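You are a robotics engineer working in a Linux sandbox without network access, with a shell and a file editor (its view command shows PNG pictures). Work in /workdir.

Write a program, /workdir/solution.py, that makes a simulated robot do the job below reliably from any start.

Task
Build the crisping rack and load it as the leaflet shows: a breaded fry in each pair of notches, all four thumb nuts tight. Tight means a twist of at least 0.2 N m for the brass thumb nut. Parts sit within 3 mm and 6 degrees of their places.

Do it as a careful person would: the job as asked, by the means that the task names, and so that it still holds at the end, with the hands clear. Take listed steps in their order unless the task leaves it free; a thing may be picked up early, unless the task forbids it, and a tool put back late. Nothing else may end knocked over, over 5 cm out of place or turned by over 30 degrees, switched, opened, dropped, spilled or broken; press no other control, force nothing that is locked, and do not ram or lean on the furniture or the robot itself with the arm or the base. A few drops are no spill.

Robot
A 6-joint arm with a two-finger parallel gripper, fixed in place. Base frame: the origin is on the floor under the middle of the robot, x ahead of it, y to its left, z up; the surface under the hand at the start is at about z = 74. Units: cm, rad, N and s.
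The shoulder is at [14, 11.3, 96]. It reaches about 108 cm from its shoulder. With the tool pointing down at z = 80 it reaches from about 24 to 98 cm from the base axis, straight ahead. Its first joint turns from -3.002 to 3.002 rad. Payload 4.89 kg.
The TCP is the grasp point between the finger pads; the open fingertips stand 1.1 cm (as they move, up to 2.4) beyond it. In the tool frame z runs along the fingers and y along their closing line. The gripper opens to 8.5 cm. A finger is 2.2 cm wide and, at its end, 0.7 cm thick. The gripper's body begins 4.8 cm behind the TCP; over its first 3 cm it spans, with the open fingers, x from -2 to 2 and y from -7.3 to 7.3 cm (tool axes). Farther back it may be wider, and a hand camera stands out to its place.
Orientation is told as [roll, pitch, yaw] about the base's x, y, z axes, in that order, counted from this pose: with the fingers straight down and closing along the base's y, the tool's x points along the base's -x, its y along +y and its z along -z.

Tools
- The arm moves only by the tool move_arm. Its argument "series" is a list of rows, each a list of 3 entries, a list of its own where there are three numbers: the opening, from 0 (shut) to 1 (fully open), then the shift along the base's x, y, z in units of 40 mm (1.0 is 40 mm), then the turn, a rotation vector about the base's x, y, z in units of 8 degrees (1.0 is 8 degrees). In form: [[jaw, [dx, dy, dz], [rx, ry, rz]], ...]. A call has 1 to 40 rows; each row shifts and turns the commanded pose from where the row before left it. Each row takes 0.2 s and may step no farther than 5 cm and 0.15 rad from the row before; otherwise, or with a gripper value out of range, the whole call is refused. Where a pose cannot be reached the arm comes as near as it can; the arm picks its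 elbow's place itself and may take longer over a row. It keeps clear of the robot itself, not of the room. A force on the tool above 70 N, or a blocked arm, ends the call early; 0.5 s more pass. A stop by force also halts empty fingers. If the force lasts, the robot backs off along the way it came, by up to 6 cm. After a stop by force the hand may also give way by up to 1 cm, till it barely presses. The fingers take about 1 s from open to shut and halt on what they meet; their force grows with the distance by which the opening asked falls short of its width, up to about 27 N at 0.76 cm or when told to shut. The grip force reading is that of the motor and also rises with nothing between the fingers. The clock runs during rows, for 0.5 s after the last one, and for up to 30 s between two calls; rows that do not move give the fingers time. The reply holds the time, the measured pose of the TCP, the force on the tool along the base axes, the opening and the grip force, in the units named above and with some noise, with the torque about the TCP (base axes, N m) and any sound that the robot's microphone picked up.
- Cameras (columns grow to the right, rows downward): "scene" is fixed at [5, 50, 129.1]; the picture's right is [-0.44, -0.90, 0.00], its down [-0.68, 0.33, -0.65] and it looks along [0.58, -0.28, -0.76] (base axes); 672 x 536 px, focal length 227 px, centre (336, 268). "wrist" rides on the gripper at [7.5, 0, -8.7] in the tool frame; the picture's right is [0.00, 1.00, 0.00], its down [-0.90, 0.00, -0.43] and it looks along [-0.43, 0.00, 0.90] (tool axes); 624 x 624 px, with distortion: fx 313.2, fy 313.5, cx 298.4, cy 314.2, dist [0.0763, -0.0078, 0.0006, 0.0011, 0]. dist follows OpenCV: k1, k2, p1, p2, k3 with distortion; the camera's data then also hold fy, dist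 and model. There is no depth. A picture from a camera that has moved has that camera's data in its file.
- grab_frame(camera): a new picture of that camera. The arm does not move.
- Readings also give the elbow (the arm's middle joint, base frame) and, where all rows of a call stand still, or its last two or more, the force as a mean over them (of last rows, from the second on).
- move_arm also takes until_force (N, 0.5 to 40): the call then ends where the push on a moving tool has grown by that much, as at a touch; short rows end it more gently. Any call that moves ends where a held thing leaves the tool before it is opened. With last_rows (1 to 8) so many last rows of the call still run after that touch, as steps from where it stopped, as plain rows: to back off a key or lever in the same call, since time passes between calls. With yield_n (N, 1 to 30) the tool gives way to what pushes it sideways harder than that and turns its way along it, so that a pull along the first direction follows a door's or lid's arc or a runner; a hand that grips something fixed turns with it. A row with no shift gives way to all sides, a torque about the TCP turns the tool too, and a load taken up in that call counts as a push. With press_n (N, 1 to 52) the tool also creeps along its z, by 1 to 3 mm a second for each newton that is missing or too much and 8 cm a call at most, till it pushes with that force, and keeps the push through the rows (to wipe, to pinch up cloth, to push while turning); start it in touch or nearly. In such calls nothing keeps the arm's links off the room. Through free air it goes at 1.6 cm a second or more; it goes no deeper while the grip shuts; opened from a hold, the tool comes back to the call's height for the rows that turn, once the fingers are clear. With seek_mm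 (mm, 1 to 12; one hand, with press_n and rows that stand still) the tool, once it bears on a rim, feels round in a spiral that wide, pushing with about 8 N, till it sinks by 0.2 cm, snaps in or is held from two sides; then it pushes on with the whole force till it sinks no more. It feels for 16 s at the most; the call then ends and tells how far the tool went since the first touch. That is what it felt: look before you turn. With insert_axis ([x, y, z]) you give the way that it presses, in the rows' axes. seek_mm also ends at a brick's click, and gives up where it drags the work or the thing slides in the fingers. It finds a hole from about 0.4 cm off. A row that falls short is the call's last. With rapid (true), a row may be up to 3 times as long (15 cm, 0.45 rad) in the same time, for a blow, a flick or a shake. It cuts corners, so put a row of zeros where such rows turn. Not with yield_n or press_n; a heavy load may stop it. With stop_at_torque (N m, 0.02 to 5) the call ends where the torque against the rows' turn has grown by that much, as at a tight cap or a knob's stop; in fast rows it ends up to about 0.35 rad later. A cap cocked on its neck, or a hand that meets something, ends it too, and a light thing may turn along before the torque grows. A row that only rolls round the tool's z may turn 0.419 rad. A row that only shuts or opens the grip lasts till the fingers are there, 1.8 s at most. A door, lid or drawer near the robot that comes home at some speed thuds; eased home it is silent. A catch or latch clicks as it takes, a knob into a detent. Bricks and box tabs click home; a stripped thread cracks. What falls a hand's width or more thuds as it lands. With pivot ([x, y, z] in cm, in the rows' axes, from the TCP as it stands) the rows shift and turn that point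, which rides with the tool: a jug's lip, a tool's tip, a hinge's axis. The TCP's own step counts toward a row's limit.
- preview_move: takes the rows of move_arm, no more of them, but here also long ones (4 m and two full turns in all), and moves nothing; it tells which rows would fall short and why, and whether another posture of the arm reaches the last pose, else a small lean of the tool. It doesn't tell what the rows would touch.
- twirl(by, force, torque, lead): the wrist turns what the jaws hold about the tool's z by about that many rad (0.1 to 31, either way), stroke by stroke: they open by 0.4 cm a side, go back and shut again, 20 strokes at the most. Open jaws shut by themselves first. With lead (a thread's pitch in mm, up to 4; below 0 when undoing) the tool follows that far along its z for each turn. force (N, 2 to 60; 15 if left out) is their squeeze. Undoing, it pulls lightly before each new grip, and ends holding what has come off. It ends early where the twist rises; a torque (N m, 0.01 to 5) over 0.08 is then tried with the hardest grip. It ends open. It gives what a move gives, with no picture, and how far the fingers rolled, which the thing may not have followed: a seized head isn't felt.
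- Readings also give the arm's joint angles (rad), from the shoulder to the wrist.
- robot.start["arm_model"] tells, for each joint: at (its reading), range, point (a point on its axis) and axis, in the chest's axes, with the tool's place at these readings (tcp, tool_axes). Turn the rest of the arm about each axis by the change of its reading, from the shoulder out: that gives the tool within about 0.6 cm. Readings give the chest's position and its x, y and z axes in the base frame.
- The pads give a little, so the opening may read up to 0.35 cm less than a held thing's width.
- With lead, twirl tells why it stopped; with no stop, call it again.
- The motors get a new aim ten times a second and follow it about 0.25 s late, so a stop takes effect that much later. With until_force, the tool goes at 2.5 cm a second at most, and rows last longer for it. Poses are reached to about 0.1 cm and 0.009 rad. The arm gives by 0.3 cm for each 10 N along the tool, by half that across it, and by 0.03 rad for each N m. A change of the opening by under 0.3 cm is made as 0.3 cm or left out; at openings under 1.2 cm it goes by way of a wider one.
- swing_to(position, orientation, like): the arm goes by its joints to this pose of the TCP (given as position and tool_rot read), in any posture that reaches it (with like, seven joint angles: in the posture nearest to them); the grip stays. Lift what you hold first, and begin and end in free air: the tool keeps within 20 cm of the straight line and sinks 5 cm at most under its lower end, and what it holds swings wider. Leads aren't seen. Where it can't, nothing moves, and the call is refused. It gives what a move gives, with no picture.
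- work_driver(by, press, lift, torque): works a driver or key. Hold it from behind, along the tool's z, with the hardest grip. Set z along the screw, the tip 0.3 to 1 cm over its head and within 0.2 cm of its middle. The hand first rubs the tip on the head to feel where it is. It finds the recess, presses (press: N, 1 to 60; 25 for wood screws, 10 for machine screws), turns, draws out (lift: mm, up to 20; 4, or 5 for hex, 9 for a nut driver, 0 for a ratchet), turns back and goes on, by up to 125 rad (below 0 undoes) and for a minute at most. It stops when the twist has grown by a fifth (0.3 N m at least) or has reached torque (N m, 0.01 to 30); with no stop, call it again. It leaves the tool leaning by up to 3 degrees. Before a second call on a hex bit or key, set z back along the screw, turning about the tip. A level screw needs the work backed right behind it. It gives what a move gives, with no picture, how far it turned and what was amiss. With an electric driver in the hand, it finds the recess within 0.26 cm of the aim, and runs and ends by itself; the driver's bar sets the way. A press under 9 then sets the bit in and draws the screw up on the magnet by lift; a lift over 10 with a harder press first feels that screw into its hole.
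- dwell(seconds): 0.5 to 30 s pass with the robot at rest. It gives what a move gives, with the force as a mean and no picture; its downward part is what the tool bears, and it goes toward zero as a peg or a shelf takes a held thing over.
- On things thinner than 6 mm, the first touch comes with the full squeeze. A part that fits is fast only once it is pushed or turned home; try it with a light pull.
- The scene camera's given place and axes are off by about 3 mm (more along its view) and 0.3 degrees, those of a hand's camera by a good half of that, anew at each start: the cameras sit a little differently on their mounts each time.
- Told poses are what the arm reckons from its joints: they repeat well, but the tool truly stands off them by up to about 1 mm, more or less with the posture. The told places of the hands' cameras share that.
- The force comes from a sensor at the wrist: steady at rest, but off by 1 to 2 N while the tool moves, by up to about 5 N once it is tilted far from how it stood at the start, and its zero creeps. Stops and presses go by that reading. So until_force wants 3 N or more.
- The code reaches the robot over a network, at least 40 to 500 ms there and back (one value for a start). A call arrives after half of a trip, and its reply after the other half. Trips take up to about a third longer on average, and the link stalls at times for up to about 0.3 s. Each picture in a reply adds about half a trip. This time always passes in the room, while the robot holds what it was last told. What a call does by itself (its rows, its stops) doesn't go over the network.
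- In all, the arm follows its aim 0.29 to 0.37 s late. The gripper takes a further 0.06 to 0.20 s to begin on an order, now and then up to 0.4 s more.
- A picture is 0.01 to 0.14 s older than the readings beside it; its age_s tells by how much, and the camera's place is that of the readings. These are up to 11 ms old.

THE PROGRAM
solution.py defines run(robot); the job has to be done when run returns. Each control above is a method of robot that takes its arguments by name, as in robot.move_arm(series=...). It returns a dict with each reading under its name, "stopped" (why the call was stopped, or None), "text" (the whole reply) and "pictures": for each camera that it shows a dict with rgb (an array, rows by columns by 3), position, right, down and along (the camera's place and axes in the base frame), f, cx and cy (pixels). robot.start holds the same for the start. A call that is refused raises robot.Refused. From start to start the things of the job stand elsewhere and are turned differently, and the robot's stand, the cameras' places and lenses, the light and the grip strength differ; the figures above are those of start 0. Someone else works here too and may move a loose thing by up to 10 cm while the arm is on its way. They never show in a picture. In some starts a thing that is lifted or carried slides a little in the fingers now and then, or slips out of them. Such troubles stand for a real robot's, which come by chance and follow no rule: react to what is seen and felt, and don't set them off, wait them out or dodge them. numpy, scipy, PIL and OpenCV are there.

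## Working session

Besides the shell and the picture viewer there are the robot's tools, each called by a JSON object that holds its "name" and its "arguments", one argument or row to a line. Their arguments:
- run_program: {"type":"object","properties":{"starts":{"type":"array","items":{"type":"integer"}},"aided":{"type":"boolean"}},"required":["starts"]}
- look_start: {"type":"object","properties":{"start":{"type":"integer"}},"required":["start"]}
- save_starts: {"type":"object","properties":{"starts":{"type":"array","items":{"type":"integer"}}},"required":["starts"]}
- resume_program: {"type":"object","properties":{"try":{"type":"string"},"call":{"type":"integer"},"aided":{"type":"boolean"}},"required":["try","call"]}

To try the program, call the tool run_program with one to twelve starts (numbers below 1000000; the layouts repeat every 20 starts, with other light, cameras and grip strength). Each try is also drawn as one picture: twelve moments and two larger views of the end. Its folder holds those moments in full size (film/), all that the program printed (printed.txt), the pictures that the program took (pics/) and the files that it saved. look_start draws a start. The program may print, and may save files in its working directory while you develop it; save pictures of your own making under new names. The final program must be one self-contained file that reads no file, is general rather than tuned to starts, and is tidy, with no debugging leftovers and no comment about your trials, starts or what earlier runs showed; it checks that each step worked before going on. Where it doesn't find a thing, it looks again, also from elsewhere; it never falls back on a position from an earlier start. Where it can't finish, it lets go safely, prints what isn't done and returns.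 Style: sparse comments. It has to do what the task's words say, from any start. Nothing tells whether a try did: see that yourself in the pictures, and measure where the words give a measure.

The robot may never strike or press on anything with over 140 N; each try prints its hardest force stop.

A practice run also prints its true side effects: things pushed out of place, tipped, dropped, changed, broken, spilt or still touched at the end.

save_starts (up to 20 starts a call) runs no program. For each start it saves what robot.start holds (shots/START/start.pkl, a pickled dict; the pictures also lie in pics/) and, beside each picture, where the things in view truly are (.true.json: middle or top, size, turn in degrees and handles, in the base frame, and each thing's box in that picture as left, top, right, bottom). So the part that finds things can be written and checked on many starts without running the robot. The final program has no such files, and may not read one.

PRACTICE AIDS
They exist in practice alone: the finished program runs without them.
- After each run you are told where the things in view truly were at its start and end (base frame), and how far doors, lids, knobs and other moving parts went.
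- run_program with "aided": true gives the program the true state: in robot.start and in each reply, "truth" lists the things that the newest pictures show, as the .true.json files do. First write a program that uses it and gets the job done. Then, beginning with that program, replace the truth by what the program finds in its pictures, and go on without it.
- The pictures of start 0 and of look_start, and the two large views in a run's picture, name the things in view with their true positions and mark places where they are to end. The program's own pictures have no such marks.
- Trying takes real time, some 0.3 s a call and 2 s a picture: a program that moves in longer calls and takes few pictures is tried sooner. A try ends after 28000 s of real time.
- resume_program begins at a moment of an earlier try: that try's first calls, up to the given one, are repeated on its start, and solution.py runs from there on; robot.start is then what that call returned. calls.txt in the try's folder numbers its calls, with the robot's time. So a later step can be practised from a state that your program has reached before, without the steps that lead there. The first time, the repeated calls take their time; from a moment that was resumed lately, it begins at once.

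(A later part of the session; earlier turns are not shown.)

```bash
cd /workdir && cat dev/p4_job.py
```

```text
class Kind:
    """A sort of part as it lies: its half sizes, its width at the grip, and the fingertips' height over its foot.

    One that has fallen over becomes another kind when it is tipped. Each of its tips is a turn of the hand from
    its x axis and the pitch, in the frame so turned, of the side that is to come up.
    """

    def __init__(self, name, outlines, finder, half, width, toe, squeeze=0.0, floor=TABLE, becomes=None, tips=()):
        self.name, self.outlines, self.finder, self.half = name, outlines, finder, np.array(half)
        self.width, self.toe, self.squeeze, self.level = width, toe, squeeze, floor + half[2]
        self.becomes, self.tips, self.part = becomes, tips, becomes.part if becomes else self
        self.round = half[0] == half[1]
        if self.round:
            self.skin = np.concatenate([ring(half[0], z, n=12) for z in np.linspace(-half[2], half[2], 5)])
        else:
            self.skin = box(np.linspace(-half[0], half[0], int(3 * half[0])), (-width / 2, width / 2), (-half[2], half[2]))


QUARTER = np.pi / 2
ALL_ROUND = np.arange(24) * np.pi / 12
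RAILS = Kind("rail", RAIL, find_rails, (12.55, 1.05, 0.9), 1.4, 0.3)
FRIES = Kind("fry", FRY, find_fries, (5.5, 0.9, 0.9), 1.8, 0.35, squeeze=1.66, floor=TABLE + 0.4)
SPACERS = Kind("spacer", SPACER, find_spacers, (0.95, 0.95, 2.0), 1.9, 1.4)
NUTS = Kind("thumb nut", NUT, find_nuts, (1.4, 1.4, 0.78), 2.8, 0.35)
FALLEN_SPACERS = Kind("fallen spacer", FALLEN_SPACER, find_fallen_spacers, (2.0, 0.95, 0.95), 1.9, 0.2,
                      becomes=SPACERS, tips=list(itertools.product((0, np.pi), (QUARTER, -QUARTER))))
NUTS_ON_EDGE = Kind("nut on edge", tipped_nut_outlines(QUARTER), find_tipped_nuts, (0.78, 1.4, 1.4), 2.8, 0.2,
                    becomes=NUTS, tips=[(0, QUARTER), (np.pi, -QUARTER)])
LEANING_NUTS = Kind("leaning nut", tipped_nut_outlines(0.73), find_tipped_nuts, (1.5, 1.4, 1.09), 2.8, 0.2,
                    becomes=NUTS, tips=[(0, 0.73), (np.pi, -0.73)])
UPTURNED_NUTS = Kind("upturned nut", UPTURNED_NUT, find_nuts, (1.4, 1.4, 0.78), 2.8, 0.15,
                     becomes=NUTS_ON_EDGE, tips=[(turn, QUARTER) for turn in ALL_ROUND])
KINDS = [RAILS, FRIES, SPACERS, NUTS, FALLEN_SPACERS, NUTS_ON_EDGE, LEANING_NUTS, UPTURNED_NUTS]
LEANS = [(0,), (0.15, -0.15), (0.3, -0.3), (0.45, -0.45), (0.6, -0.6), (-0.75,), (-0.9,)]

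# The leaflet's steps, each with its places in the pan's frame.
STEPS = [("lower rails", RAILS, [pose((0, v, 3.1)) for v in (-3.6, 3.6)]),
         ("lower fries", FRIES, [pose((u, 0, 3.9), np.pi / 2) for u in NOTCHES]),
         ("spacers", SPACERS, [pose((u, v, 6.0)) for u, v in POSTS]),
         ("upper rails", RAILS, [pose((0, v, 8.9)) for v in (-3.6, 3.6)]),
         ("thumb nuts", NUTS, [pose((u, v, 10.58)) for u, v in POSTS]),
         ("upper fries", FRIES, [pose((u, 0, 9.7), np.pi / 2) for u in NOTCHES])]
CRUISE = TABLE + POST_TOP + 1.2
PAN_SKIN = np.concatenate([box(np.linspace(-14.5, 14.5, 40), (-8.5, -8.0, 8.0, 8.5), (0.9, 1.85)),
                           box((-14.5, -14.0, 14.0, 14.5), np.linspace(-8.5, 8.5, 24), (0.9, 1.85))]
                          + [ring(0.3, z, post, 4) for post in POSTS for z in np.linspace(0.5, POST_TOP, 16)])
UPPER_HAND = [((-4, 4), (-4, 4), (-20, -7.3)), ((-2, 2), (-7.3, 7.3), (-11, -7.8)), ((0, 10), (-3, 3), (-13, -7.3))]
UPPER_CORNERS = np.concatenate([box(*ranges) for ranges in UPPER_HAND])


class Thing:
    def __init__(self, kind, T):
        self.kind, self.T, self.sightings = kind, T, 0

    @property
    def place(self):
        return self.T[:3, 3]


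def box_distance(points, boxes):
    low, high = np.array(boxes, float).transpose(2, 0, 1)
    outside = np.maximum(low - points[:, None], points[:, None] - high)
    distance = np.linalg.norm(outside.clip(0), axis=2) + outside.max(2).clip(None, 0)
    return distance.min(initial=20.0)


def grasp_pose(kind, T, yaw, lean):
    z = T[2, 3] - kind.half[2] + kind.toe + tip_reach(0) * np.cos(lean) + 1.1 * abs(np.sin(lean))
    return tool_pose(at_height(T, z)[:3, 3] - 1.4 * np.sin(lean) * heading(yaw), yaw, lean)


def tipping_pose(kind, T, yaw, tip):
    """A leaning grasp from which the pads clear the table both before and after the part is tipped.

    The hand leans less towards its camera than away from it.
    """
    angle = abs(tip)
    lean = angle * (0.605 if tip > 0 else 0.395)
    up = kind.toe - kind.half[2] + 1.1 * np.sin(lean)
    ahead = (up * np.cos(angle) + kind.becomes.half[2] - kind.toe - 1.1 * np.sin(angle - lean)) / np.sin(angle)
    P = tool_pose(T[:3, 3] + up * UP - np.sign(tip) * ahead * heading(yaw), yaw, -np.sign(tip) * lean)
    return shifted(P, -tip_reach(0) * P[:3, 2])


def grasps(thing):
    """Groups of grasps, the better ones first, each with the angle by which it lets the part be tipped."""
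    kind, yaw = thing.kind, yaw_of(thing.T)
    yield [(tipping_pose(kind, thing.T, yaw + turn, tip), tip) for turn, tip in kind.tips]
    for leans in LEANS:
        yield [(grasp_pose(kind, thing.T, yaw + turn, lean), 0.0)
               for lean in leans for turn in (ALL_ROUND if kind.round else (0, np.pi))]


def lean_of(T):
    return np.arcsin(T[:3, 2] @ heading(yaw_of(T)))


def best_fit(view, outlines, guess, offsets, spread, reach):
    """The best of the fits from several starts about the guess, with a liking for those near it."""
    def merit(found):
        change = inv(guess) @ found[0] - np.eye(4)
        return found[1] - 0.08 * (np.linalg.norm(change[:3, 3]) + 2 * np.linalg.norm(change[:3, :3]))
    return max((fit([view], outlines, guess @ offset, spread, reach) for offset in offsets), key=merit)


class Job:
    def __init__(self, robot):
        self.robot = robot
        self.arm = Arm(robot)
        self.camera = inv(self.arm.measured) @ camera_pose(robot.start["pictures"]["wrist"])
        self.mount = np.eye(4)
        self.pan = self.leaflet = None
        self.loose, self.built, self.spots, self.failed, self.lookalikes = [], [], [], [], []
        self.kind = self.held = self.taken_at = None
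        self.last_try = self.arm.aim[:3, 3]

    # Seeing

    def look(self):
        picture = self.robot.grab_frame(camera="wrist")["pictures"]["wrist"]
        return View(picture, camera_pose(picture) @ inv(self.camera), self.arm.gap, self.mount)

    def look_out(self, *poses):
        """A view from one of these poses, drawn back as far as the reach and the leaflet need."""
        self.rise()
        if not self.kind:
            self.arm.opening = FULL_GAP
        T = min(map(self.within_reach, poses), key=lambda P: abs(self.arm.roll(P)) - 2 * min(self.room(P), 2.0))
        while self.room(T) < 1.0:
            T = shifted(T, self.leaflet.front + UP)
        self.travel(self.raised(T))
        return self.look()

    def look_from(self, azimuth, radius, z, turn=0.0):
        spot = at_height(pose(self.arm.hub + max(radius, 41.0) * heading(azimuth)), z)[:3, 3]
        return self.look_out(tool_pose(spot, azimuth + turn))

    def look_down_on(self, T, height, yaws, beyond=5.5):
        """A view with the hand so far beyond this place, and the camera nearly over it."""
        return self.look_out(*[tool_pose(T[:3, 3] + height * UP + beyond * heading(yaw), yaw) for yaw in yaws])

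    def spot_pan(self):
        """Finds the pan, and gives the view of it from above."""
        guess = find_pan(View(self.robot.grab_frame(camera="scene")["pictures"]["scene"]))
        spots = [self.arm.polar(T[:3, 3]) for T in (guess, self.pan, self.arm.aim) if T is not None]
        spots += [(55.0, spots[0][1] + turn) for turn in (0.45, -0.45, 0.9, -0.9)]
        for radius, azimuth in spots:
            view = self.look_from(azimuth, radius + 6 * bool(self.built), TABLE + 34)
            found = find_pan(view)
            if found is not None:
                if self.pan is not None and abs(wrap(yaw_of(found) - yaw_of(self.pan))) > np.pi / 2:
                    found = found @ pose(yaw=np.pi)
                self.pan = found
                return view
        raise Trouble("the pan isn't to be seen")

    def survey(self):
        for _ in range(3):
            views = [self.spot_pan()]
            r, a = self.arm.polar(self.pan[:3, 3])
            views += [self.look_from(a, r, TABLE + z, turn) for z, turn in ((29, 1.57), (30, 2.6), (29, -1.9), (19, 0))]
            views += [self.look_from(a + side, r + out, TABLE + 34)
                      for side, out in ((-0.4, 10), (-0.4, -10), (0.42, -12), (0.42, 10))]
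            self.mount, self.pan, agreed = calibrate(views, self.pan)
            if agreed > 0.8:
                break
        else:
            raise Trouble("the views of the pan don't agree")
        self.leaflet = find_leaflet(views)
        for view in views:
            self.take_stock(view)

    def solids(self):
        feet = [apply(self.pan @ pose((*post, 1.1)), barrel(1.2, 2.2)) for post in POSTS]
        return feet + [apply(self.pan @ slot, kind.skin) for kind, slot in self.built]

    def in_pan(self, p):
        return (np.abs(apply(inv(self.pan), p)[:2]) < (14.5, 8.5)).all()

    def take_stock(self, view, part=None):
        """Notes the loose parts in this view, and fallen ones of this sort; gives those that it saw."""
        view, seen = view.past(self.solids()), []
        finds = [(support - 0.05 * (kind is not kind.part), kind, T) for kind in KINDS if kind.part in (kind, part)
                 for T, support in kind.finder(view, kind)]
        for _, kind, T in sorted(finds, key=lambda f: -f[0]):
            p = T[:3, 3]
            if self.leaflet and self.leaflet.hides(view.eye, p) or self.in_pan(p) and kind.part is not part:
                continue
            if kind.becomes and (apart(p, self.last_try) > 25 or any(apart(p, q) < 2.5 for q in self.lookalikes)):
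                continue
            if any(apart(t.place, p) < (1.6 if t.kind is kind else 2.3) for t in seen):
                continue
            thing = next((t for t in self.loose if t.kind.part is kind.part and apart(t.place, p) < 1.6), None)
            if thing is None:
                thing = Thing(kind, T)
                self.loose.append(thing)
            thing.kind, thing.T, thing.sightings = kind, shifted(T, 0.2 * UP * self.in_pan(p)), thing.sightings + 1
            seen.append(thing)
        return seen

    def search(self, part, everywhere=True):
        """Looks round the hand, then over the table, till a part of this sort turns up that wasn't known."""
        r, a = self.arm.polar(self.pan[:3, 3])
        here, towards = self.arm.polar(self.arm.aim[:3, 3])
        spots = [(towards, here + 4, TABLE + 21, 0.0), (towards, here, TABLE + 28, 2.4)]
        if everywhere:
            spots += [(a + side, r + out, TABLE + z, turn) for z, turn in ((30, 0.0), (24, 1.5), (24, -1.5))
                      for side, out in ((0.42, 10), (0.42, -18), (0, -22), (-0.4, -18), (-0.4, 12), (0, 12), (0, 0))]
        for spot in spots:
            known = list(self.loose)
            if any(t.kind.part is part and t not in known for t in self.take_stock(self.look_from(*spot), part)):
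                return True
        return False

    def follow_pan(self, view):
        """Measures the pan anew; tells whether its sides and its ends are both about where they were."""
        view = view.past(self.solids() + ([apply(view.tool @ self.held, self.kind.skin)] if self.kind else []))
        T, _, _ = fit([view], PAN, self.pan, [0.3, 0.3, 0, 0, 0, 0.02], 0.6)
        for outline, least in zip(PAN, (20, 0)):
            found, seen = Edges(view, [outline], T, 2).support(T)
            if found < max(least, 0.45 * seen - 2):
                return False
        self.pan = T
        return True

    def see_held(self, view):
        """Measures the held part anew, as it may have slid; tells whether it is still in the fingers."""
        slides = [pose((x, 0, z), pitch=pitch) for x in np.linspace(-1.2, 1.2, 9) for z in (0, -0.35, -0.7)
                  for pitch in ((0,) if self.kind is NUTS else (0, -0.08, 0.08, -0.17, 0.17))]
        spread = [0.2, 0.1, 0.15, 0.002, 0.03, 0 if self.kind.round else 0.005]
        outlines = HELD_RAIL if self.kind is RAILS else self.kind.outlines
        T, support, _ = best_fit(view, outlines, view.tool @ self.held, slides, spread, 0.2)
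        if support > 0.5:
            self.held = inv(view.tool) @ T
        return support > 0.5

    def seated(self, view, kind, slot):
        """Whether this view shows the part in its place, and its pose if it shows it at all."""
        self.follow_pan(view)
        goal = self.pan @ slot
        if kind is FRIES:
            spread, play, least = [0.4, 0.2, 0, 0, 0, 0.03], 0.21, 0.62
        else:
            spread, play, least = [0.1, 0.1, 0.4, 0, 0, 0], 0.35, 0.5
        T, support, _ = fit([view], kind.outlines, goal, spread, 0.5)
        if support < least:
            offsets = [pose((0, 0, z)) for z in np.arange(0, POST_TOP + 1 - slot[2, 3], 0.5)]
            if kind is FRIES:
                offsets = [pose((x, y, 0), yaw) for x in np.arange(-3, 3.1, 0.75) for y in (-1.2, 0, 1.2) for yaw in (-0.2, 0, 0.2)]
            T, support, _ = best_fit(view, kind.outlines, goal, offsets, spread, 0.5)
        if support < least:
            return False, None
        return np.linalg.norm(T[:3, 3] - goal[:3, 3]) < play and abs(wrap(yaw_of(T) - yaw_of(goal))) < 0.08, T

    # Moving

    def obstacles(self, without=None):
        points = [apply(self.pan, PAN_SKIN)] + [apply(self.pan @ slot, kind.skin) for kind, slot in self.built]
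        points += [apply(t.T, t.kind.skin) for t in self.loose if t is not without]
        return np.concatenate(points + ([self.leaflet.points] if self.leaflet else []))

    def clearance(self, T, gap, points):
        """How far the hand and the wrist stay from these points and, above the fingers, from the table."""
        near, joints = apply(inv(T), points), self.arm.joints(T)
        return min(box_distance(near[(np.abs(near[:, :2]) < 14).all(1)], hand_boxes(gap) + UPPER_HAND),
                   np.linalg.norm(points - joints[:, None], axis=2).min() - 6.0,
                   joints[:, 2].min() - TABLE - 7.0, apply(T, UPPER_CORNERS)[:, 2].min() - TABLE)

    def room(self, T):
        """How far the arm, the hand and its load stay from the leaflet."""
        if self.leaflet is None:
            return 20.0
        room = self.clearance(T, self.arm.opening, self.leaflet.points)
        if self.kind:
            load = apply(inv(T @ self.held), self.leaflet.points)
            room = min(room, box_distance(load, [np.outer(self.kind.half, (-1, 1))]))
        return room

    def within_reach(self, T, slack=0.4):
        for _ in range(60):
            radius, azimuth = self.arm.polar(T[:3, 3])
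            if self.arm.slack(T) >= slack or 42 < radius < 45:
                break
            T = shifted(T, heading(azimuth) * np.sign(43 - radius))
        return T

    def raised(self, T):
        """This pose, lifted till the hand and its load pass over the posts."""
< truncated lines 291-315 >
..., step=3.5, opening=opening, rest=1)

    def lower(self, goal, force):
        """Goes to the goal by feel; tells how far short of it the hand was stopped."""
        if self.arm.move(goal, step=0.5, until_force=force):
            return 0.0
        return self.arm.measured[2, 3] - goal[2, 3]

    # Handling

    def turns_for(self, kind, held, goal, points, count):
        """Turns about the vertical with which a part held this way can be set at the goal, with their costs."""
        options = []
        for turn in np.linspace(0, 2 * np.pi, 2 if kind.half[0] > 2 else count, endpoint=False):
            T = goal @ pose(yaw=turn) @ inv(held)
            clear = self.clearance(T, kind.width + 1.0, points)
            if min(self.arm.slack(T), self.arm.slack(at_height(T, CRUISE + 4.5))) > 0 and clear > 0.1:
                sideways = count == 4 and abs(np.cos(turn)) > 0.5 and kind.round
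                options.append((self.arm.strain(T) + sideways + 2 * max(0, 0.6 - clear), turn))
        return sorted(options)

    def grasp_for(self, thing, slot):
        """The cost, pose, opening and tip of the best grasp that also serves at this place, or None."""
        kind, points = thing.kind, self.obstacles(thing)
        for group in grasps(thing):
            options, turns = [], {}
            for T, tip in group:
                if min(self.arm.slack(T), self.arm.slack(shifted(T, 4.5 * UP))) < 0.2:
                    continue
                lean = round(lean_of(T), 2)
                if lean not in turns:
                    held = inv(T) @ pose(thing.place, yaw_of(T))
                    turns[lean] = [(0, 0)] if kind.becomes else self.turns_for(kind, held, self.pan @ slot, points, 4)
                failures = sum(apart(F[:3, 3], T[:3, 3]) < 1.5 and abs(F[:3, 1] @ T[:3, 1]) > 0.8 for F in self.failed)
                for gap in (kind.width + 1.5, kind.width + 0.8) if turns[lean] else ():
                    clear = self.clearance(T, gap, points)
                    if clear > 0.1:
                        cost = 8 * abs(lean) + self.arm.strain(T) + 3 * max(0, 1.2 - clear) - 1.8 * gap + 4 * failures
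                        options.append((cost + turns[lean][0][0], T, gap, tip))
            for option in sorted(options, key=lambda o: o[0]):
                if all(self.clearance(shifted(option[1], z * UP), option[2], points) > 0 for z in (2, 4, 7)):
                    return option
        return None

    def choose(self, part, slots):
        options = []
        for thing in [t for t in self.loose if t.kind.part is part]:
            def distance(slot):
                return apart(thing.place, (self.pan @ slot)[:3, 3])
            for slot in sorted(slots, key=distance) if part.round else slots:
                grasp = self.grasp_for(thing, slot)
                if grasp:
                    options.append((grasp[0] + 0.03 * distance(slot) + (thing.sightings < 2), thing, slot))
                    break
        return min(options, key=lambda o: o[0])[1:] if options else (None, None)

    def let_go(self):
        self.arm.grip(self.kind.width + 1.0)
        self.kind = self.held = None

    def examine(self, thing):
        """Finds from two sides how a part lies that seems to have fallen over; tells whether it is such a part."""
        azimuth = self.arm.polar(thing.place)[1]
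        views = [self.look_down_on(thing.T, 13, azimuth + np.array(turns), 1.5).past(self.solids())
                 for turns in ((0, np.pi), (1.6, -1.6))]
        foot = thing.place - UP * thing.kind.half[2]
        fits = [(*fit(views, kind.outlines, pose(foot + UP * kind.half[2], yaw), FLAT * [1, 1, 0, 0, 0, 3], 0.6), kind)
                for kind in KINDS if kind.part is thing.kind.part for yaw in ALL_ROUND[::24 if kind.round else 2]]
        thing.T, support, seen, thing.kind = max(fits, key=lambda f: f[1])
        if support > 0.68 and seen > 0.4:
            return True
        self.lookalikes.append(thing.place)
        return False

    def close_in(self, thing, slot):
        """Hovers over the part and measures it from there; gives the grasp, or None if it has gone."""
        grasp = self.grasp_for(thing, slot)
        for _ in range(4):
            if thing.kind.becomes:
                return self.grasp_for(thing, slot) if self.examine(thing) else None
            if grasp is None:
                break
            _, T, gap, _ = grasp
            self.travel(self.within_reach(self.raised(tool_pose(T[:3, 3], yaw_of(T), max(-0.3, lean_of(T))))), gap)
            before, view = thing.place, self.look()
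            if thing not in self.take_stock(view, thing.kind.part):
                T, support, seen = fit([view], thing.kind.outlines, thing.T, FLAT, 0.5)
                if support < 0.62 or seen < 0.4:
                    break
                thing.T = T
            grasp = self.grasp_for(thing, slot)
            if apart(before, thing.place) < 0.7 and not thing.kind.becomes:
                return grasp
        return None

    def take_hold(self, kind, gap):
        """Shuts on the part, and a little further each time that a soft one gives way."""
        for more in (0.0, 0.06, 0.12) if kind.squeeze else (0.0,):
            width = self.arm.grip(kind.squeeze - more)
            if -0.4 < width - kind.width < 0.25 and self.arm.reply["grip_force"] > 0.7 and not self.arm.dropped:
                return True
            self.arm.grip(gap)
        return False

    def pick(self, thing, slot):
        self.last_try = thing.place
        grasp = self.close_in(thing, slot)
        self.loose.remove(thing)
        if grasp is None:
            return False
        kind, (_, T, gap, tip) = thing.kind, grasp
        if np.abs(T[:3, :3] - self.arm.aim[:3, :3]).max() > 0.1:
            self.travel(self.within_reach(self.raised(T)), gap)
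        over = shifted(T, UP * (2 * kind.half[2] - kind.toe + 1.0))
        way = [shifted(over, 2 * UP)] * (apart(over[:3, 3], self.arm.aim[:3, 3]) > 2)
        if not self.arm.move(*way, over, step=2.0, opening=gap) or self.lower(T, 4.0) > 0.25 or not self.take_hold(kind, gap):
            self.failed.append(T)
            return False
        if not self.in_pan(thing.place):
            self.spots.append((kind.part, thing.T))
        self.kind, self.taken_at = kind.becomes if tip else kind, T
        backwards = self.kind.becomes and not tip and T[:3, 1] @ thing.T[:3, 1] < 0
        self.held = inv(self.arm.measured) @ pose(thing.place, yaw_of(self.arm.measured) + np.pi * bool(backwards), tip)
        self.held[1, 3] = 0.0
        return True

    def put_down(self):
        """Sets the held part on the table, at a roomy place where a part has lain; a fallen one, so that it can be tipped."""
        kind, points, options = self.kind, self.obstacles(), []
        others = cKDTree(points)
        for part, spot in self.spots:
            spot = at_height(spot, kind.level)
            room = others.query(apply(spot, kind.skin))[0].min()
            if room > 0.5 and (part is kind.part or kind.half[0] <= 2 and part is not FRIES):
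                cost = 0.3 * abs(self.arm.polar(spot[:3, 3])[0] - 56) + 0.05 * apart(spot[:3, 3], self.arm.aim[:3, 3])
                for more, turn in self.turns_for(kind, self.held, spot, points, 12):
                    grasp = kind.becomes and self.grasp_for(Thing(kind, spot @ pose(yaw=turn)), None)
                    if not kind.becomes or grasp and grasp[3]:
                        options.append((cost + more - min(room, 10), spot @ pose(yaw=turn) @ inv(self.held)))
                        break
        for goal in [goal for _, goal in sorted(options, key=lambda o: o[0])[:3]] + [self.taken_at]:
            self.travel(self.within_reach(self.raised(goal)))
            if not self.arm.dropped and self.arm.move(shifted(goal, 5 * UP), step=2.0):
                if self.lower(shifted(goal, -0.3 * UP), 3.5) < 0.9:
                    break
            if self.arm.dropped:
                break
        self.let_go()

    def line_up(self, slot, turn):
        """Hovers over the place and measures the pan and the held part there; gives the tool's pose at the seat."""
        for _ in range(4):
            seat = self.pan @ slot @ pose(yaw=turn) @ inv(self.held)
            # From a little way back, a held fry hides the one below it.
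            hover = self.raised(shifted(seat, -3.5 * heading(yaw_of(seat))) if self.kind is FRIES else seat)
            self.travel(hover)
            if self.arm.dropped:
                return None
            view = self.look()
            if not self.see_held(view):
                return None
            if not self.follow_pan(view):
                self.spot_pan()
                continue
            before, seat = seat, self.pan @ slot @ pose(yaw=turn) @ inv(self.held)
            if np.abs(seat - before)[:3, :3].max() < 0.1 and apart(seat[:3, 3], before[:3, 3]) < 1.2:
                return seat
        return None

    def lay(self, seat):
        return self.arm.move(at_height(seat, self.arm.aim[2, 3] - 0.5)) and self.lower(shifted(seat, 0.08 * UP), 3.5) < 0.4

    def thread_on(self, slot, seat, seek):
        """Lowers a rail, spacer or nut over the tips of the posts, till it bears on its seat or on the thread."""
        rest = 0.6 * (self.kind is NUTS)
        drop = POST_TOP + self.kind.half[2] - slot[2, 3] - rest + 0.5
        goal = shifted(seat, UP * (rest - 0.5))
        if not self.arm.move(shifted(goal, UP * (drop + 0.5)), step=1.0, rest=1):
            return False
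        short = self.lower(goal, 8.0)
        if seek and short > max(drop - 0.6, 0.9) and not self.arm.dropped:
            self.arm.move(rest=4, press_n=6.0, seek_mm=3.0)
            self.arm.forget()
            if self.arm.measured[2, 3] < goal[2, 3] + drop - 0.4:
                short = self.lower(at_height(self.arm.aim, goal[2, 3]), 8.0)
        if 0.9 < short < drop - 0.45 and not self.arm.dropped:
            short = self.lower(at_height(self.arm.aim, goal[2, 3]), 14.0)
        return short < 0.9 and (self.arm.reply["stopped"] is not None or self.arm.reply["ft_force"][2] > 3)

    def tighten(self, slot):
        """Runs the nut down and tightens it. A nut that binds at once is taken off again."""
        nut = self.arm.aim @ self.held
        square = grasp_pose(NUTS, at_height(self.pan @ slot, nut[2, 3] + 0.1), yaw_of(self.arm.aim), 0.0)
        if np.linalg.norm((square - self.arm.aim)[:3, 3]) > 0.3 or abs(lean_of(self.arm.aim)) > 0.04:
            self.arm.grip(NUTS.width + 1.0)
            self.arm.move(shifted(square, 0.5 * UP), square, step=0.5)
        turned = 0.0
        for _ in range(7):
            rolled, stopped = self.arm.twirl(by=25.0, torque=0.3, lead=1.0)
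            turned += rolled
            if self.arm.gap < NUTS.width - 0.5:
                return False
            if stopped:
                if turned > 20:
                    return True
                self.arm.twirl(by=-turned - 8.0, torque=0.5, lead=-1.0)
                return False
        raise Trouble("a thumb nut doesn't come tight")

    def place(self, slot):
        kind = self.kind
        turns = self.turns_for(kind, self.held, self.pan @ slot, self.obstacles(), 4)
        for attempt in range(4 if turns else 0):
            seat = self.line_up(slot, turns[0][1])
            if seat is None or self.clearance(seat, kind.width + 1.0, self.obstacles()) < 0:
                break
            done = self.lay(seat) if kind is FRIES else self.thread_on(slot, seat, attempt > 0)
            if self.arm.dropped:
                break
            if done and (kind is not NUTS or self.tighten(slot)):
                self.let_go()
                return True
        return False

    def check(self, kind, slot, view=None):
        """Tells whether the part sits in its place. One that sits badly is noted as loose again."""
        goal, found = self.pan @ slot, None
        for height, turn in ((11, 0), (15, np.pi / 2)) if view is None else ((0, 0), (11, 0), (15, np.pi / 2)):
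            if height:
                view = self.look_down_on(goal, height, yaw_of(goal) + turn + np.array([0, np.pi]))
            good, T = self.seated(view, kind, slot)
            if good:
                return True
            found = T if found is None else found
        if kind is NUTS:
            raise Trouble("a thumb nut that felt tight isn't seen in its place")
        if found is not None:
            self.loose.append(Thing(kind, found))
        return False

    def fill(self, part, slots):
        """Puts one part in one of these places, and gives that place."""
        for _ in range(16):
            thing, slot = self.choose(part, slots)
            if thing is None:
                if not self.search(part):
                    raise Trouble(f"no {part.name} is to be seen where the hand can take it")
                continue
            if self.pick(thing, slot) and thing.kind is part and self.place(slot):
                self.rise()
                if self.check(part, slot, None if part is FRIES else self.look()):
                    return slot
            elif self.kind and not self.arm.dropped and self.arm.gap > part.width - 0.5:
                self.put_down()
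            self.kind = self.held = None
            self.last_try = self.arm.aim[:3, 3]
            self.search(part, everywhere=False)
        raise Trouble(f"a {part.name} would not go into its place")

    def missing(self, slots):
        return [slot for slot in slots if not any(slot is filled for _, filled in self.built)]

    def do_step(self, kind, slots):
        while self.missing(slots):
            self.built.append((kind, self.fill(kind, self.missing(slots))))

    def build(self):
        self.survey()
        for _, kind, slots in STEPS:
            self.do_step(kind, slots)
        for _ in range(3):
            view = self.look_down_on(self.pan, 25, yaw_of(self.pan) + np.array([-0.5, 0.5]) * np.pi)
            self.built = [(kind, slot) for kind, slot in self.built if slot[2, 3] < 9 or self.check(kind, slot, view)]
            if not self.missing(STEPS[-1][2]):
                return
            self.do_step(*STEPS[-1][1:])

    def withdraw(self):
        if self.kind:
            self.put_down()
        radius, azimuth = self.arm.polar(self.arm.aim[:3, 3])
        spot = at_height(pose(self.arm.hub + np.clip(radius, 45, 60) * heading(azimuth)), TABLE + 32)[:3, 3]
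        self.travel(tool_pose(spot, azimuth), FULL_GAP)


def run(robot):
    job = Job(robot)
    for stage in (job.build, job.withdraw):
        try:
            stage()
        except (Trouble, robot.Refused) as trouble:
            print("Stopped:", trouble)
    undone = [f"{len(job.missing(slots))} of the {name}" for name, _, slots in STEPS if job.missing(slots)]
    print("Not done: " + ", ".join(undone) if undone else "The rack is built, tightened and loaded.")
```

```bash
cd /workdir && sed -n 288,318p dev/p4_job.py; grep -rh "rolled" runs/*/*.txt | cut -c1-420 | sort | uniq | head -12; ls runs | tail -5
```

```text
    def raised(self, T):
        """This pose, lifted till the hand and its load pass over the posts."""
        corners = [box(*ranges) for ranges in hand_boxes(self.arm.opening)] + [UPPER_CORNERS]
        if self.kind:
            corners.append(apply(self.held, self.kind.skin))
        return shifted(T, UP * max(0.0, CRUISE - apply(T, np.concatenate(corners))[:, 2].min()))

    def rise(self):
        start = self.arm.aim
        top = self.raised(start)
        if top[2, 3] - start[2, 3] > 0.4:
            way = [top] if self.arm.slack(top) > 0 else [shifted(start, 4 * UP), self.within_reach(top)]
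            self.arm.move(*way, step=2.0)

    def travel(self, goal, opening=None):
        self.rise()
        if self.kind and self.arm.dropped:
            return
        start, ways = self.arm.aim, []
        front = self.leaflet.front if self.leaflet else np.zeros(3)
        for a, b in sorted(itertools.product((0, 6, 12, 20), repeat=2), key=sum):
            way = [shifted(start, a * front)] * (a > 0) + [shifted(goal, b * front)] * (b > 0) + [goal]
            poses = [T for A, B in zip([start] + way, way) for T in self.arm.between(A, B, np.linspace(0.1, 1, 10))[0]]
            ways.append((min(min(map(self.room, poses)), 2.5 + 10 * min(map(self.arm.slack, poses))), way))
            if ways[-1][0] > min(2.5, self.room(start), self.room(goal)) - 0.1:
                break
        self.arm.move(*max(ways, key=lambda w: w[0])[1], step=3.5, opening=opening, rest=1)

    def lower(self, goal, force):
        """Goes to the goal by feel; tells how far short of it the hand was stopped."""
   #224 twirl 0 {'by': 25.0, 'force': 15.0, 'torque': 0.3, 'lead': 1.0} t 555.6 [58.69, 22.67, 87.05] [0.007, 0.023, -2.459] F [-0.3, 0.1, 0.6] gap 4.12 0.1 fingers rolled: 19.024 | strokes: 7
   #225 twirl 0 {'by': 25.0, 'force': 15.0, 'torque': 0.3, 'lead': 1.0} t 619.4 [58.66, 22.66, 86.95] [0.024, 0.023, -2.45] F [-0.5, -0.2, 0.3] gap 4.12 0.0 fingers rolled: 15.708 | strokes: 6
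   #226 twirl 0 {'by': 25.0, 'force': 15.0, 'torque': 0.3, 'lead': 1.0} t 654.7 [58.74, 22.69, 86.89] [-0.003, -0.037, 0.029] F [-0.4, 0.2, 0.0] gap 4.12 0.1 fingers rolled: 3.491 | strokes: 4 | stopped: the twist at the wrist rose to the torque asked for
   #242 twirl 0 {'by': 25.0, 'force': 15.0, 'torque': 0.3, 'lead': 1.0} t 749.8 [53.97, 17.26, 86.94] [-0.002, 0.007, -2.639] F [-0.5, 0.0, 0.4] gap 3.92 0.1 fingers rolled: 19.199 | strokes: 7
   #243 twirl 0 {'by': 25.0, 'force': 15.0, 'torque': 0.3, 'lead': 1.0} t 815.1 [54.0, 17.26, 86.78] [0.0, 0.009, -2.629] F [-0.6, 0.3, 0.0] gap 3.92 0.1 fingers rolled: 15.708 | strokes: 6
   #244 twirl 0 {'by': 25.0, 'force': 15.0, 'torque': 0.3, 'lead': 1.0} t 882.4 [53.93, 17.25, 86.74] [-0.005, 0.016, -2.911] F [-0.1, 0.0, -0.1] gap 3.96 0.1 fingers rolled: 12.584 | strokes: 7
   #245 twirl 0 {'by': 25.0, 'force': 15.0, 'torque': 0.3, 'lead': 1.0} t 942.6 [53.96, 17.26, 86.78] [0.014, -0.004, -0.38] F [-0.2, -0.3, 0.2] gap 4.04 0.0 fingers rolled: 5.969 | strokes: 7 | stopped: the twist at the wrist rose to the torque asked for
   #272 twirl 0 {'by': 25.0, 'force': 15.0, 'torque': 0.3, 'lead': 1.0} t 1058.0 [41.49, 37.86, 86.96] [0.007, 0.002, -2.117] F [-0.4, -0.5, 0.1] gap 4.0 0.2 fingers rolled: 18.675 | strokes: 7
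   #273 twirl 0 {'by': 25.0, 'force': 15.0, 'torque': 0.3, 'lead': 1.0} t 1122.3 [41.45, 37.83, 86.78] [-0.002, -0.009, -2.113] F [-0.3, -0.5, 0.2] gap 3.92 0.0 fingers rolled: 15.708 | strokes: 6
   #274 twirl 0 {'by': 25.0, 'force': 15.0, 'torque': 0.3, 'lead': 1.0} t 1157.5 [41.46, 37.84, 86.75] [-0.003, 0.0, 0.409] F [-0.3, -0.3, 0.1] gap 3.92 0.1 fingers rolled: 3.491 | strokes: 4 | stopped: the twist at the wrist rose to the torque asked for
   #290 twirl 0 {'by': 25.0, 'force': 15.0, 'torque': 0.3, 'lead': 1.0} t 1251.5 [36.72, 32.38, 87.05] [0.005, 0.005, -2.107] F [-0.4, -0.5, 0.2] gap 3.92 0.1 fingers rolled: 18.675 | strokes: 7
   #291 twirl 0 {'by': 25.0, 'force': 15.0, 'torque': 0.3, 'lead': 1.0} t 1315.6 [36.7, 32.36, 86.8] [-0.002, -0.007, -2.106] F [-0.4, -0.2, 0.1] gap 3.92 0.0 fingers rolled: 15.708 | strokes: 6
019_start109
020_start101
020_start103
021_start102
021_start106
```

{"name": "run_program", "arguments": {
  "starts": [8,11,9,10,12,14]
}}

```text
start 8: the program ran to its end; ended at 1424 s after 423 calls; force stops 0; side effects: none; picture: runs/022_start8/film.png
truly, at the start (base frame, cm): drip pan middle [78.9, 27.1, 79.6], turned -45.0 degrees; notched rail middle [41.9, 36.1, 74.9], turned -41.0 degrees; rack spacer middle [64.5, 22.1, 76.0], turned -125.0 degrees; notched rail middle [46.0, 43.4, 74.9], turned -41.0 degrees; rack spacer middle [37.9, 32.8, 76.0], turned -166.0 degrees; notched rail middle [50.5, 47.3, 74.9], turned -47.0 degrees; rack spacer middle [49.5, 62.2, 76.0], turned 155.0 degrees; notched rail middle [58.7, 48.2, 74.9], turned -53.0 degrees; rack spacer middle [62.7, 65.0, 76.0], turned 98.0 degrees; breaded fry middle [85.3, -1.5, 75.3], turned -34.0 degrees; breaded fry middle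 [89.5, -4.6, 75.3], turned -38.0 degrees; breaded fry middle [93.7, -7.6, 75.3], turned -35.0 degrees; breaded fry middle [97.9, -10.7, 75.3], turned -39.0 degrees; breaded fry middle [93.1, 9.3, 75.3], turned -37.0 degrees; breaded fry middle [97.3, 6.3, 75.3], turned -33.0 degrees; breaded fry middle [101.5, 3.2, 75.3], turned -38.0 degrees
truly, at the end (base frame, cm): drip pan middle [78.8, 27.0, 79.6], turned -45.0 degrees; notched rail middle [81.4, 29.6, 82.9], turned -45.0 degrees; rack spacer middle [68.1, 32.5, 80.0], turned -95.0 degrees; notched rail middle [76.4, 24.5, 82.9], turned -45.0 degrees; rack spacer middle [84.4, 16.3, 80.0], turned -158.0 degrees; notched rail middle [76.4, 24.5, 77.1], turned -45.0 degrees; rack spacer middle [89.5, 21.5, 80.0], turned 158.0 degrees; notched rail middle [81.4, 29.6, 77.1], turned -45.0 degrees; rack spacer middle [73.2, 37.6, 80.0], turned 99.0 degrees; breaded fry middle [80.4, 25.4, 77.9], turned -45.0 degrees; breaded fry middle [77.2, 28.5, 77.9], turned -45.0 degrees; breaded fry middle [74.2, 31.6, 77.9], turned -45.0 degrees; breaded fry middle [80.3, 25.4, 83.7], turned -45.0 degrees; breaded fry middle [83.6, 22.3, 77.9], turned -45.0 degrees; breaded fry middle [83.4, 22.2, 83.7], turned -45.0 degrees; breaded fry middle [73.7, 31.2, 83.7], turned -45.0 degrees
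Stopped: no fry is to be seen where the hand can take it
Not done: 1 of the upper fries

start 11: the program ran to its end; ended at 1197 s after 307 calls; force stops 0; side effects: none; picture: runs/022_start11/film.png
truly, at the start (base frame, cm): drip pan middle [51.7, 17.7, 79.6], turned -138.0 degrees; notched rail middle [19.3, 30.7, 74.9], turned -44.0 degrees; rack spacer middle [32.6, 61.6, 76.0], turned 53.0 degrees; notched rail middle [20.3, 38.5, 74.9], turned -43.0 degrees; rack spacer middle [52.1, 42.1, 76.0], turned -62.0 degrees; notched rail middle [28.6, 39.9, 74.9], turned -48.0 degrees; rack spacer middle [59.8, 42.1, 76.0], turned 142.0 degrees; notched rail middle [34.8, 45.0, 74.9], turned -58.0 degrees; rack spacer middle [53.6, 55.8, 76.0], turned -57.0 degrees; breaded fry middle [56.1, -1.0, 75.3], turned -46.0 degrees; breaded fry middle [59.6, -4.8, 75.3], turned -50.0 degrees; breaded fry middle [63.1, -8.7, 75.3], turned -47.0 degrees; breaded fry middle [66.6, -12.6, 75.3], turned -51.0 degrees; breaded fry middle [66.1, 8.0, 75.3], turned -49.0 degrees; breaded fry middle [69.6, 4.1, 75.3], turned -45.0 degrees; breaded fry middle [73.1, 0.3, 75.3], turned -50.0 degrees
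truly, at the end (base frame, cm): drip pan middle [51.6, 17.7, 79.6], turned -138.0 degrees; notched rail middle [54.1, 14.9, 82.9], turned 42.0 degrees; rack spacer middle [40.7, 12.7, 80.0], turned -56.0 degrees; notched rail middle [49.3, 20.3, 82.9], turned -138.0 degrees; rack spacer middle [62.6, 22.6, 80.0], turned -141.0 degrees; notched rail middle [49.2, 20.3, 77.1], turned -138.0 degrees; rack spacer middle [57.8, 28.0, 80.0], turned 64.0 degrees; notched rail middle [54.1, 14.9, 77.1], turned -138.0 degrees; rack spacer middle [45.4, 7.3, 80.0], turned -90.0 degrees; breaded fry middle [46.7, 13.3, 77.9], turned -138.0 degrees; breaded fry middle [53.3, 19.1, 77.9], turned -138.0 degrees; breaded fry middle [50.0, 16.1, 83.7], turned -138.0 degrees; breaded fry middle [56.6, 22.0, 83.7], turned -138.0 degrees; breaded fry middle [50.0, 16.2, 77.9], turned -138.0 degrees; breaded fry middle [56.5, 22.0, 77.9], turned -138.0 degrees; breaded fry middle [46.7, 13.2, 83.7], turned -138.0 degrees
The rack is built, tightened and loaded.

start 9: the program ran to its end; ended at 1677 s after 518 calls; force stops 0; side effects: none; picture: runs/022_start9/film.png
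truly, at the start (base frame, cm): drip pan middle [52.8, 29.6, 79.6], turned -45.0 degrees; notched rail middle [17.0, 39.8, 74.9], turned -56.0 degrees; rack spacer middle [53.4, 46.5, 76.0], turned -175.0 degrees; notched rail middle [21.4, 45.6, 74.9], turned -47.0 degrees; rack spacer middle [45.0, 54.6, 76.0], turned -133.0 degrees; notched rail middle [49.7, 67.5, 74.9], turned 44.0 degrees; rack spacer middle [30.6, 66.5, 76.0], turned 41.0 degrees; notched rail middle [33.3, 53.1, 74.9], turned -39.0 degrees; rack spacer middle [31.6, 41.4, 76.0], turned -129.0 degrees; breaded fry middle [65.5, 10.0, 75.3], turned -53.0 degrees; breaded fry middle [68.5, 5.8, 75.3], turned -57.0 degrees; breaded fry middle [71.5, 1.5, 75.3], turned -54.0 degrees; breaded fry middle [74.5, -2.7, 75.3], turned -58.0 degrees; breaded fry middle [76.4, 17.8, 75.3], turned -56.0 degrees; breaded fry middle [79.4, 13.5, 75.3], turned -52.0 degrees; breaded fry middle [82.4, 9.3, 75.3], turned -57.0 degrees
truly, at the end (base frame, cm): drip pan middle [52.8, 29.6, 79.6], turned -44.0 degrees; notched rail middle [55.3, 32.1, 82.9], turned 136.0 degrees; rack spacer middle [47.2, 40.2, 80.0], turned -146.0 degrees; notched rail middle [50.3, 27.0, 82.9], turned 136.0 degrees; rack spacer middle [63.6, 24.1, 80.0], turned -133.0 degrees; notched rail middle [55.3, 32.1, 77.1], turned -44.0 degrees; rack spacer middle [58.5, 19.0, 80.0], turned 22.0 degrees; notched rail middle [50.2, 27.0, 77.1], turned -44.0 degrees; rack spacer middle [42.1, 35.0, 80.0], turned -128.0 degrees; breaded fry middle [57.5, 24.9, 77.9], turned -44.0 degrees; breaded fry middle [51.3, 31.1, 77.9], turned -45.0 degrees; breaded fry middle [71.6, 1.3, 75.3], turned -55.0 degrees; breaded fry middle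 [54.5, 27.9, 83.7], turned -44.0 degrees; breaded fry middle [54.5, 28.0, 77.9], turned -45.0 degrees; breaded fry middle [48.2, 34.1, 77.9], turned -44.0 degrees; breaded fry middle [57.5, 24.8, 83.7], turned -45.0 degrees
Stopped: a fry would not go into its place
Not done: 1 of the upper fries

start 10: the program ran to its end; ended at 1405 s after 350 calls; force stops 0; side effects: none; picture: runs/022_start10/film.png
truly, at the start (base frame, cm): drip pan middle [57.9, 25.0, 79.6], turned -45.0 degrees; notched rail middle [22.8, 30.7, 74.9], turned -57.0 degrees; rack spacer middle [29.1, 53.7, 76.0], turned -154.0 degrees; notched rail middle [27.1, 38.3, 74.9], turned -36.0 degrees; rack spacer middle [46.8, 11.4, 76.0], turned 68.0 degrees; notched rail middle [32.5, 42.6, 74.9], turned -45.0 degrees; rack spacer middle [51.9, 45.3, 76.0], turned 76.0 degrees; notched rail middle [53.8, 50.5, 74.9], turned 133.0 degrees; rack spacer middle [44.9, 39.5, 76.0], turned -42.0 degrees; breaded fry middle [71.8, -1.6, 75.3], turned -34.0 degrees; breaded fry middle [76.0, -4.6, 75.3], turned -38.0 degrees; breaded fry middle [80.2, -7.7, 75.3], turned -35.0 degrees; breaded fry middle [84.4, -10.8, 75.3], turned -39.0 degrees; breaded fry middle [79.7, 9.2, 75.3], turned -37.0 degrees; breaded fry middle [83.9, 6.2, 75.3], turned -33.0 degrees; breaded fry middle [88.1, 3.1, 75.3], turned -38.0 degrees
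truly, at the end (base frame, cm): drip pan middle [57.8, 24.9, 79.6], turned -45.0 degrees; notched rail middle [55.2, 22.3, 82.9], turned 135.0 degrees; rack spacer middle [63.3, 14.2, 80.0], turned -156.0 degrees; notched rail middle [55.2, 22.3, 77.1], turned -45.0 degrees; rack spacer middle [68.5, 19.2, 80.0], turned 112.0 degrees; notched rail middle [60.3, 27.4, 77.1], turned -45.0 degrees; rack spacer middle [47.2, 30.5, 80.0], turned 90.0 degrees; notched rail middle [60.4, 27.3, 82.9], turned 135.0 degrees; rack spacer middle [52.3, 35.6, 80.0], turned -22.0 degrees; breaded fry middle [59.4, 23.3, 77.9], turned -46.0 degrees; breaded fry middle [53.2, 29.6, 77.9], turned -46.0 degrees; breaded fry middle [62.5, 20.1, 83.7], turned -46.0 degrees; breaded fry middle [56.3, 26.5, 83.7], turned -45.0 degrees; breaded fry middle [62.5, 20.2, 77.9], turned -46.0 degrees; breaded fry middle [56.3, 26.5, 77.9], turned -46.0 degrees; breaded fry middle [53.1, 29.5, 83.7], turned -46.0 degrees
The rack is built, tightened and loaded.

start 12: the program ran to its end; ended at 1260 s after 308 calls; force stops 0; side effects: none; picture: runs/022_start12/film.png
truly, at the start (base frame, cm): drip pan middle [52.3, 24.0, 79.6], turned -45.0 degrees; notched rail middle [16.3, 39.2, 74.9], turned 5.0 degrees; rack spacer middle [40.9, 66.8, 76.0], turned 28.0 degrees; notched rail middle [43.7, 54.6, 74.9], turned 144.0 degrees; rack spacer middle [60.1, 35.3, 76.0], turned -125.0 degrees; notched rail middle [35.6, 21.7, 74.9], turned 135.0 degrees; rack spacer middle [38.7, 49.4, 76.0], turned -49.0 degrees; notched rail middle [32.8, 48.7, 74.9], turned -48.0 degrees; rack spacer middle [34.0, 54.0, 76.0], turned -149.0 degrees; breaded fry middle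 [65.5, 1.6, 75.3], turned -50.0 degrees; breaded fry middle [68.6, -2.5, 75.3], turned -54.0 degrees; breaded fry middle [71.8, -6.6, 75.3], turned -51.0 degrees; breaded fry middle [75.0, -10.7, 75.3], turned -55.0 degrees; breaded fry middle [76.1, 9.8, 75.3], turned -53.0 degrees; breaded fry middle [79.3, 5.7, 75.3], turned -49.0 degrees; breaded fry middle [82.4, 1.5, 75.3], turned -54.0 degrees
truly, at the end (base frame, cm): drip pan middle [52.3, 24.0, 79.6], turned -45.0 degrees; notched rail middle [49.8, 21.4, 82.9], turned -45.0 degrees; rack spacer middle [57.9, 13.4, 80.0], turned 24.0 degrees; notched rail middle [49.8, 21.5, 77.1], turned 135.0 degrees; rack spacer middle [46.7, 34.6, 80.0], turned -95.0 degrees; notched rail middle [54.9, 26.6, 77.1], turned 135.0 degrees; rack spacer middle [41.5, 29.5, 80.0], turned -50.0 degrees; notched rail middle [54.9, 26.5, 82.9], turned 135.0 degrees; rack spacer middle [63.0, 18.4, 80.0], turned -151.0 degrees; breaded fry middle [56.9, 19.3, 77.9], turned -45.0 degrees; breaded fry middle [53.8, 22.4, 83.7], turned -45.0 degrees; breaded fry middle [50.7, 25.5, 83.7], turned -45.0 degrees; breaded fry middle [53.8, 22.4, 77.9], turned -45.0 degrees; breaded fry middle [47.6, 28.7, 77.9], turned -45.0 degrees; breaded fry middle [56.9, 19.3, 83.7], turned -45.0 degrees; breaded fry middle [47.5, 28.7, 83.7], turned -45.0 degrees
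The rack is built, tightened and loaded.

start 14: the program ran to its end; ended at 933 s after 481 calls; force stops 0; side effects: none; picture: runs/022_start14/film.png
truly, at the start (base frame, cm): drip pan middle [70.6, 33.6, 79.6], turned -51.0 degrees; notched rail middle [39.2, 31.7, 74.9], turned 148.0 degrees; rack spacer middle [51.8, 75.2, 76.0], turned 96.0 degrees; notched rail middle [36.9, 45.1, 74.9], turned -40.0 degrees; rack spacer middle [62.0, 70.5, 76.0], turned -74.0 degrees; notched rail middle [39.8, 49.1, 74.9], turned -46.0 degrees; rack spacer middle [52.1, 63.8, 76.0], turned 175.0 degrees; notched rail middle [46.3, 54.3, 74.9], turned -45.0 degrees; rack spacer middle [57.4, 26.9, 76.0], turned 49.0 degrees; breaded fry middle [76.9, 7.2, 75.3], turned -40.0 degrees; breaded fry middle [80.7, 3.7, 75.3], turned -44.0 degrees; breaded fry middle [84.6, 0.2, 75.3], turned -41.0 degrees; breaded fry middle [88.4, -3.3, 75.3], turned -45.0 degrees; breaded fry middle [85.9, 17.1, 75.3], turned -43.0 degrees; breaded fry middle [89.8, 13.6, 75.3], turned -39.0 degrees; breaded fry middle [93.6, 10.1, 75.3], turned -44.0 degrees
truly, at the end (base frame, cm): drip pan middle [70.6, 33.6, 79.6], turned -51.0 degrees; notched rail middle [73.4, 35.9, 77.1], turned 129.0 degrees; rack spacer middle [75.0, 22.4, 80.5], turned 83.0 degrees; notched rail middle [67.8, 31.4, 77.4], turned -51.0 degrees; rack spacer middle [80.6, 26.9, 80.0], turned -80.0 degrees; notched rail middle [39.8, 49.1, 74.9], turned -46.0 degrees; rack spacer middle [66.2, 44.8, 80.0], turned 169.0 degrees; notched rail middle [66.5, 37.3, 76.1], turned -57.0 degrees; rack spacer middle [60.5, 40.4, 80.0], turned 75.0 degrees; breaded fry middle [76.9,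 7.2, 75.3], turned -40.0 degrees; breaded fry middle [80.7, 3.7, 75.3], turned -44.0 degrees; breaded fry middle [66.9, 39.2, 78.0], turned -51.0 degrees; breaded fry middle [88.4, -3.3, 75.3], turned -45.0 degrees; breaded fry middle [74.8, 28.8, 78.1], turned -52.0 degrees; breaded fry middle [72.1, 32.2, 78.1], turned -51.0 degrees; breaded fry middle [69.4, 35.7, 78.0], turned -51.0 degrees
Stopped: no spacer is to be seen where the hand can take it
Not done: 1 of the spacers, 2 of the upper rails, 4 of the thumb nuts, 4 of the upper fries
```

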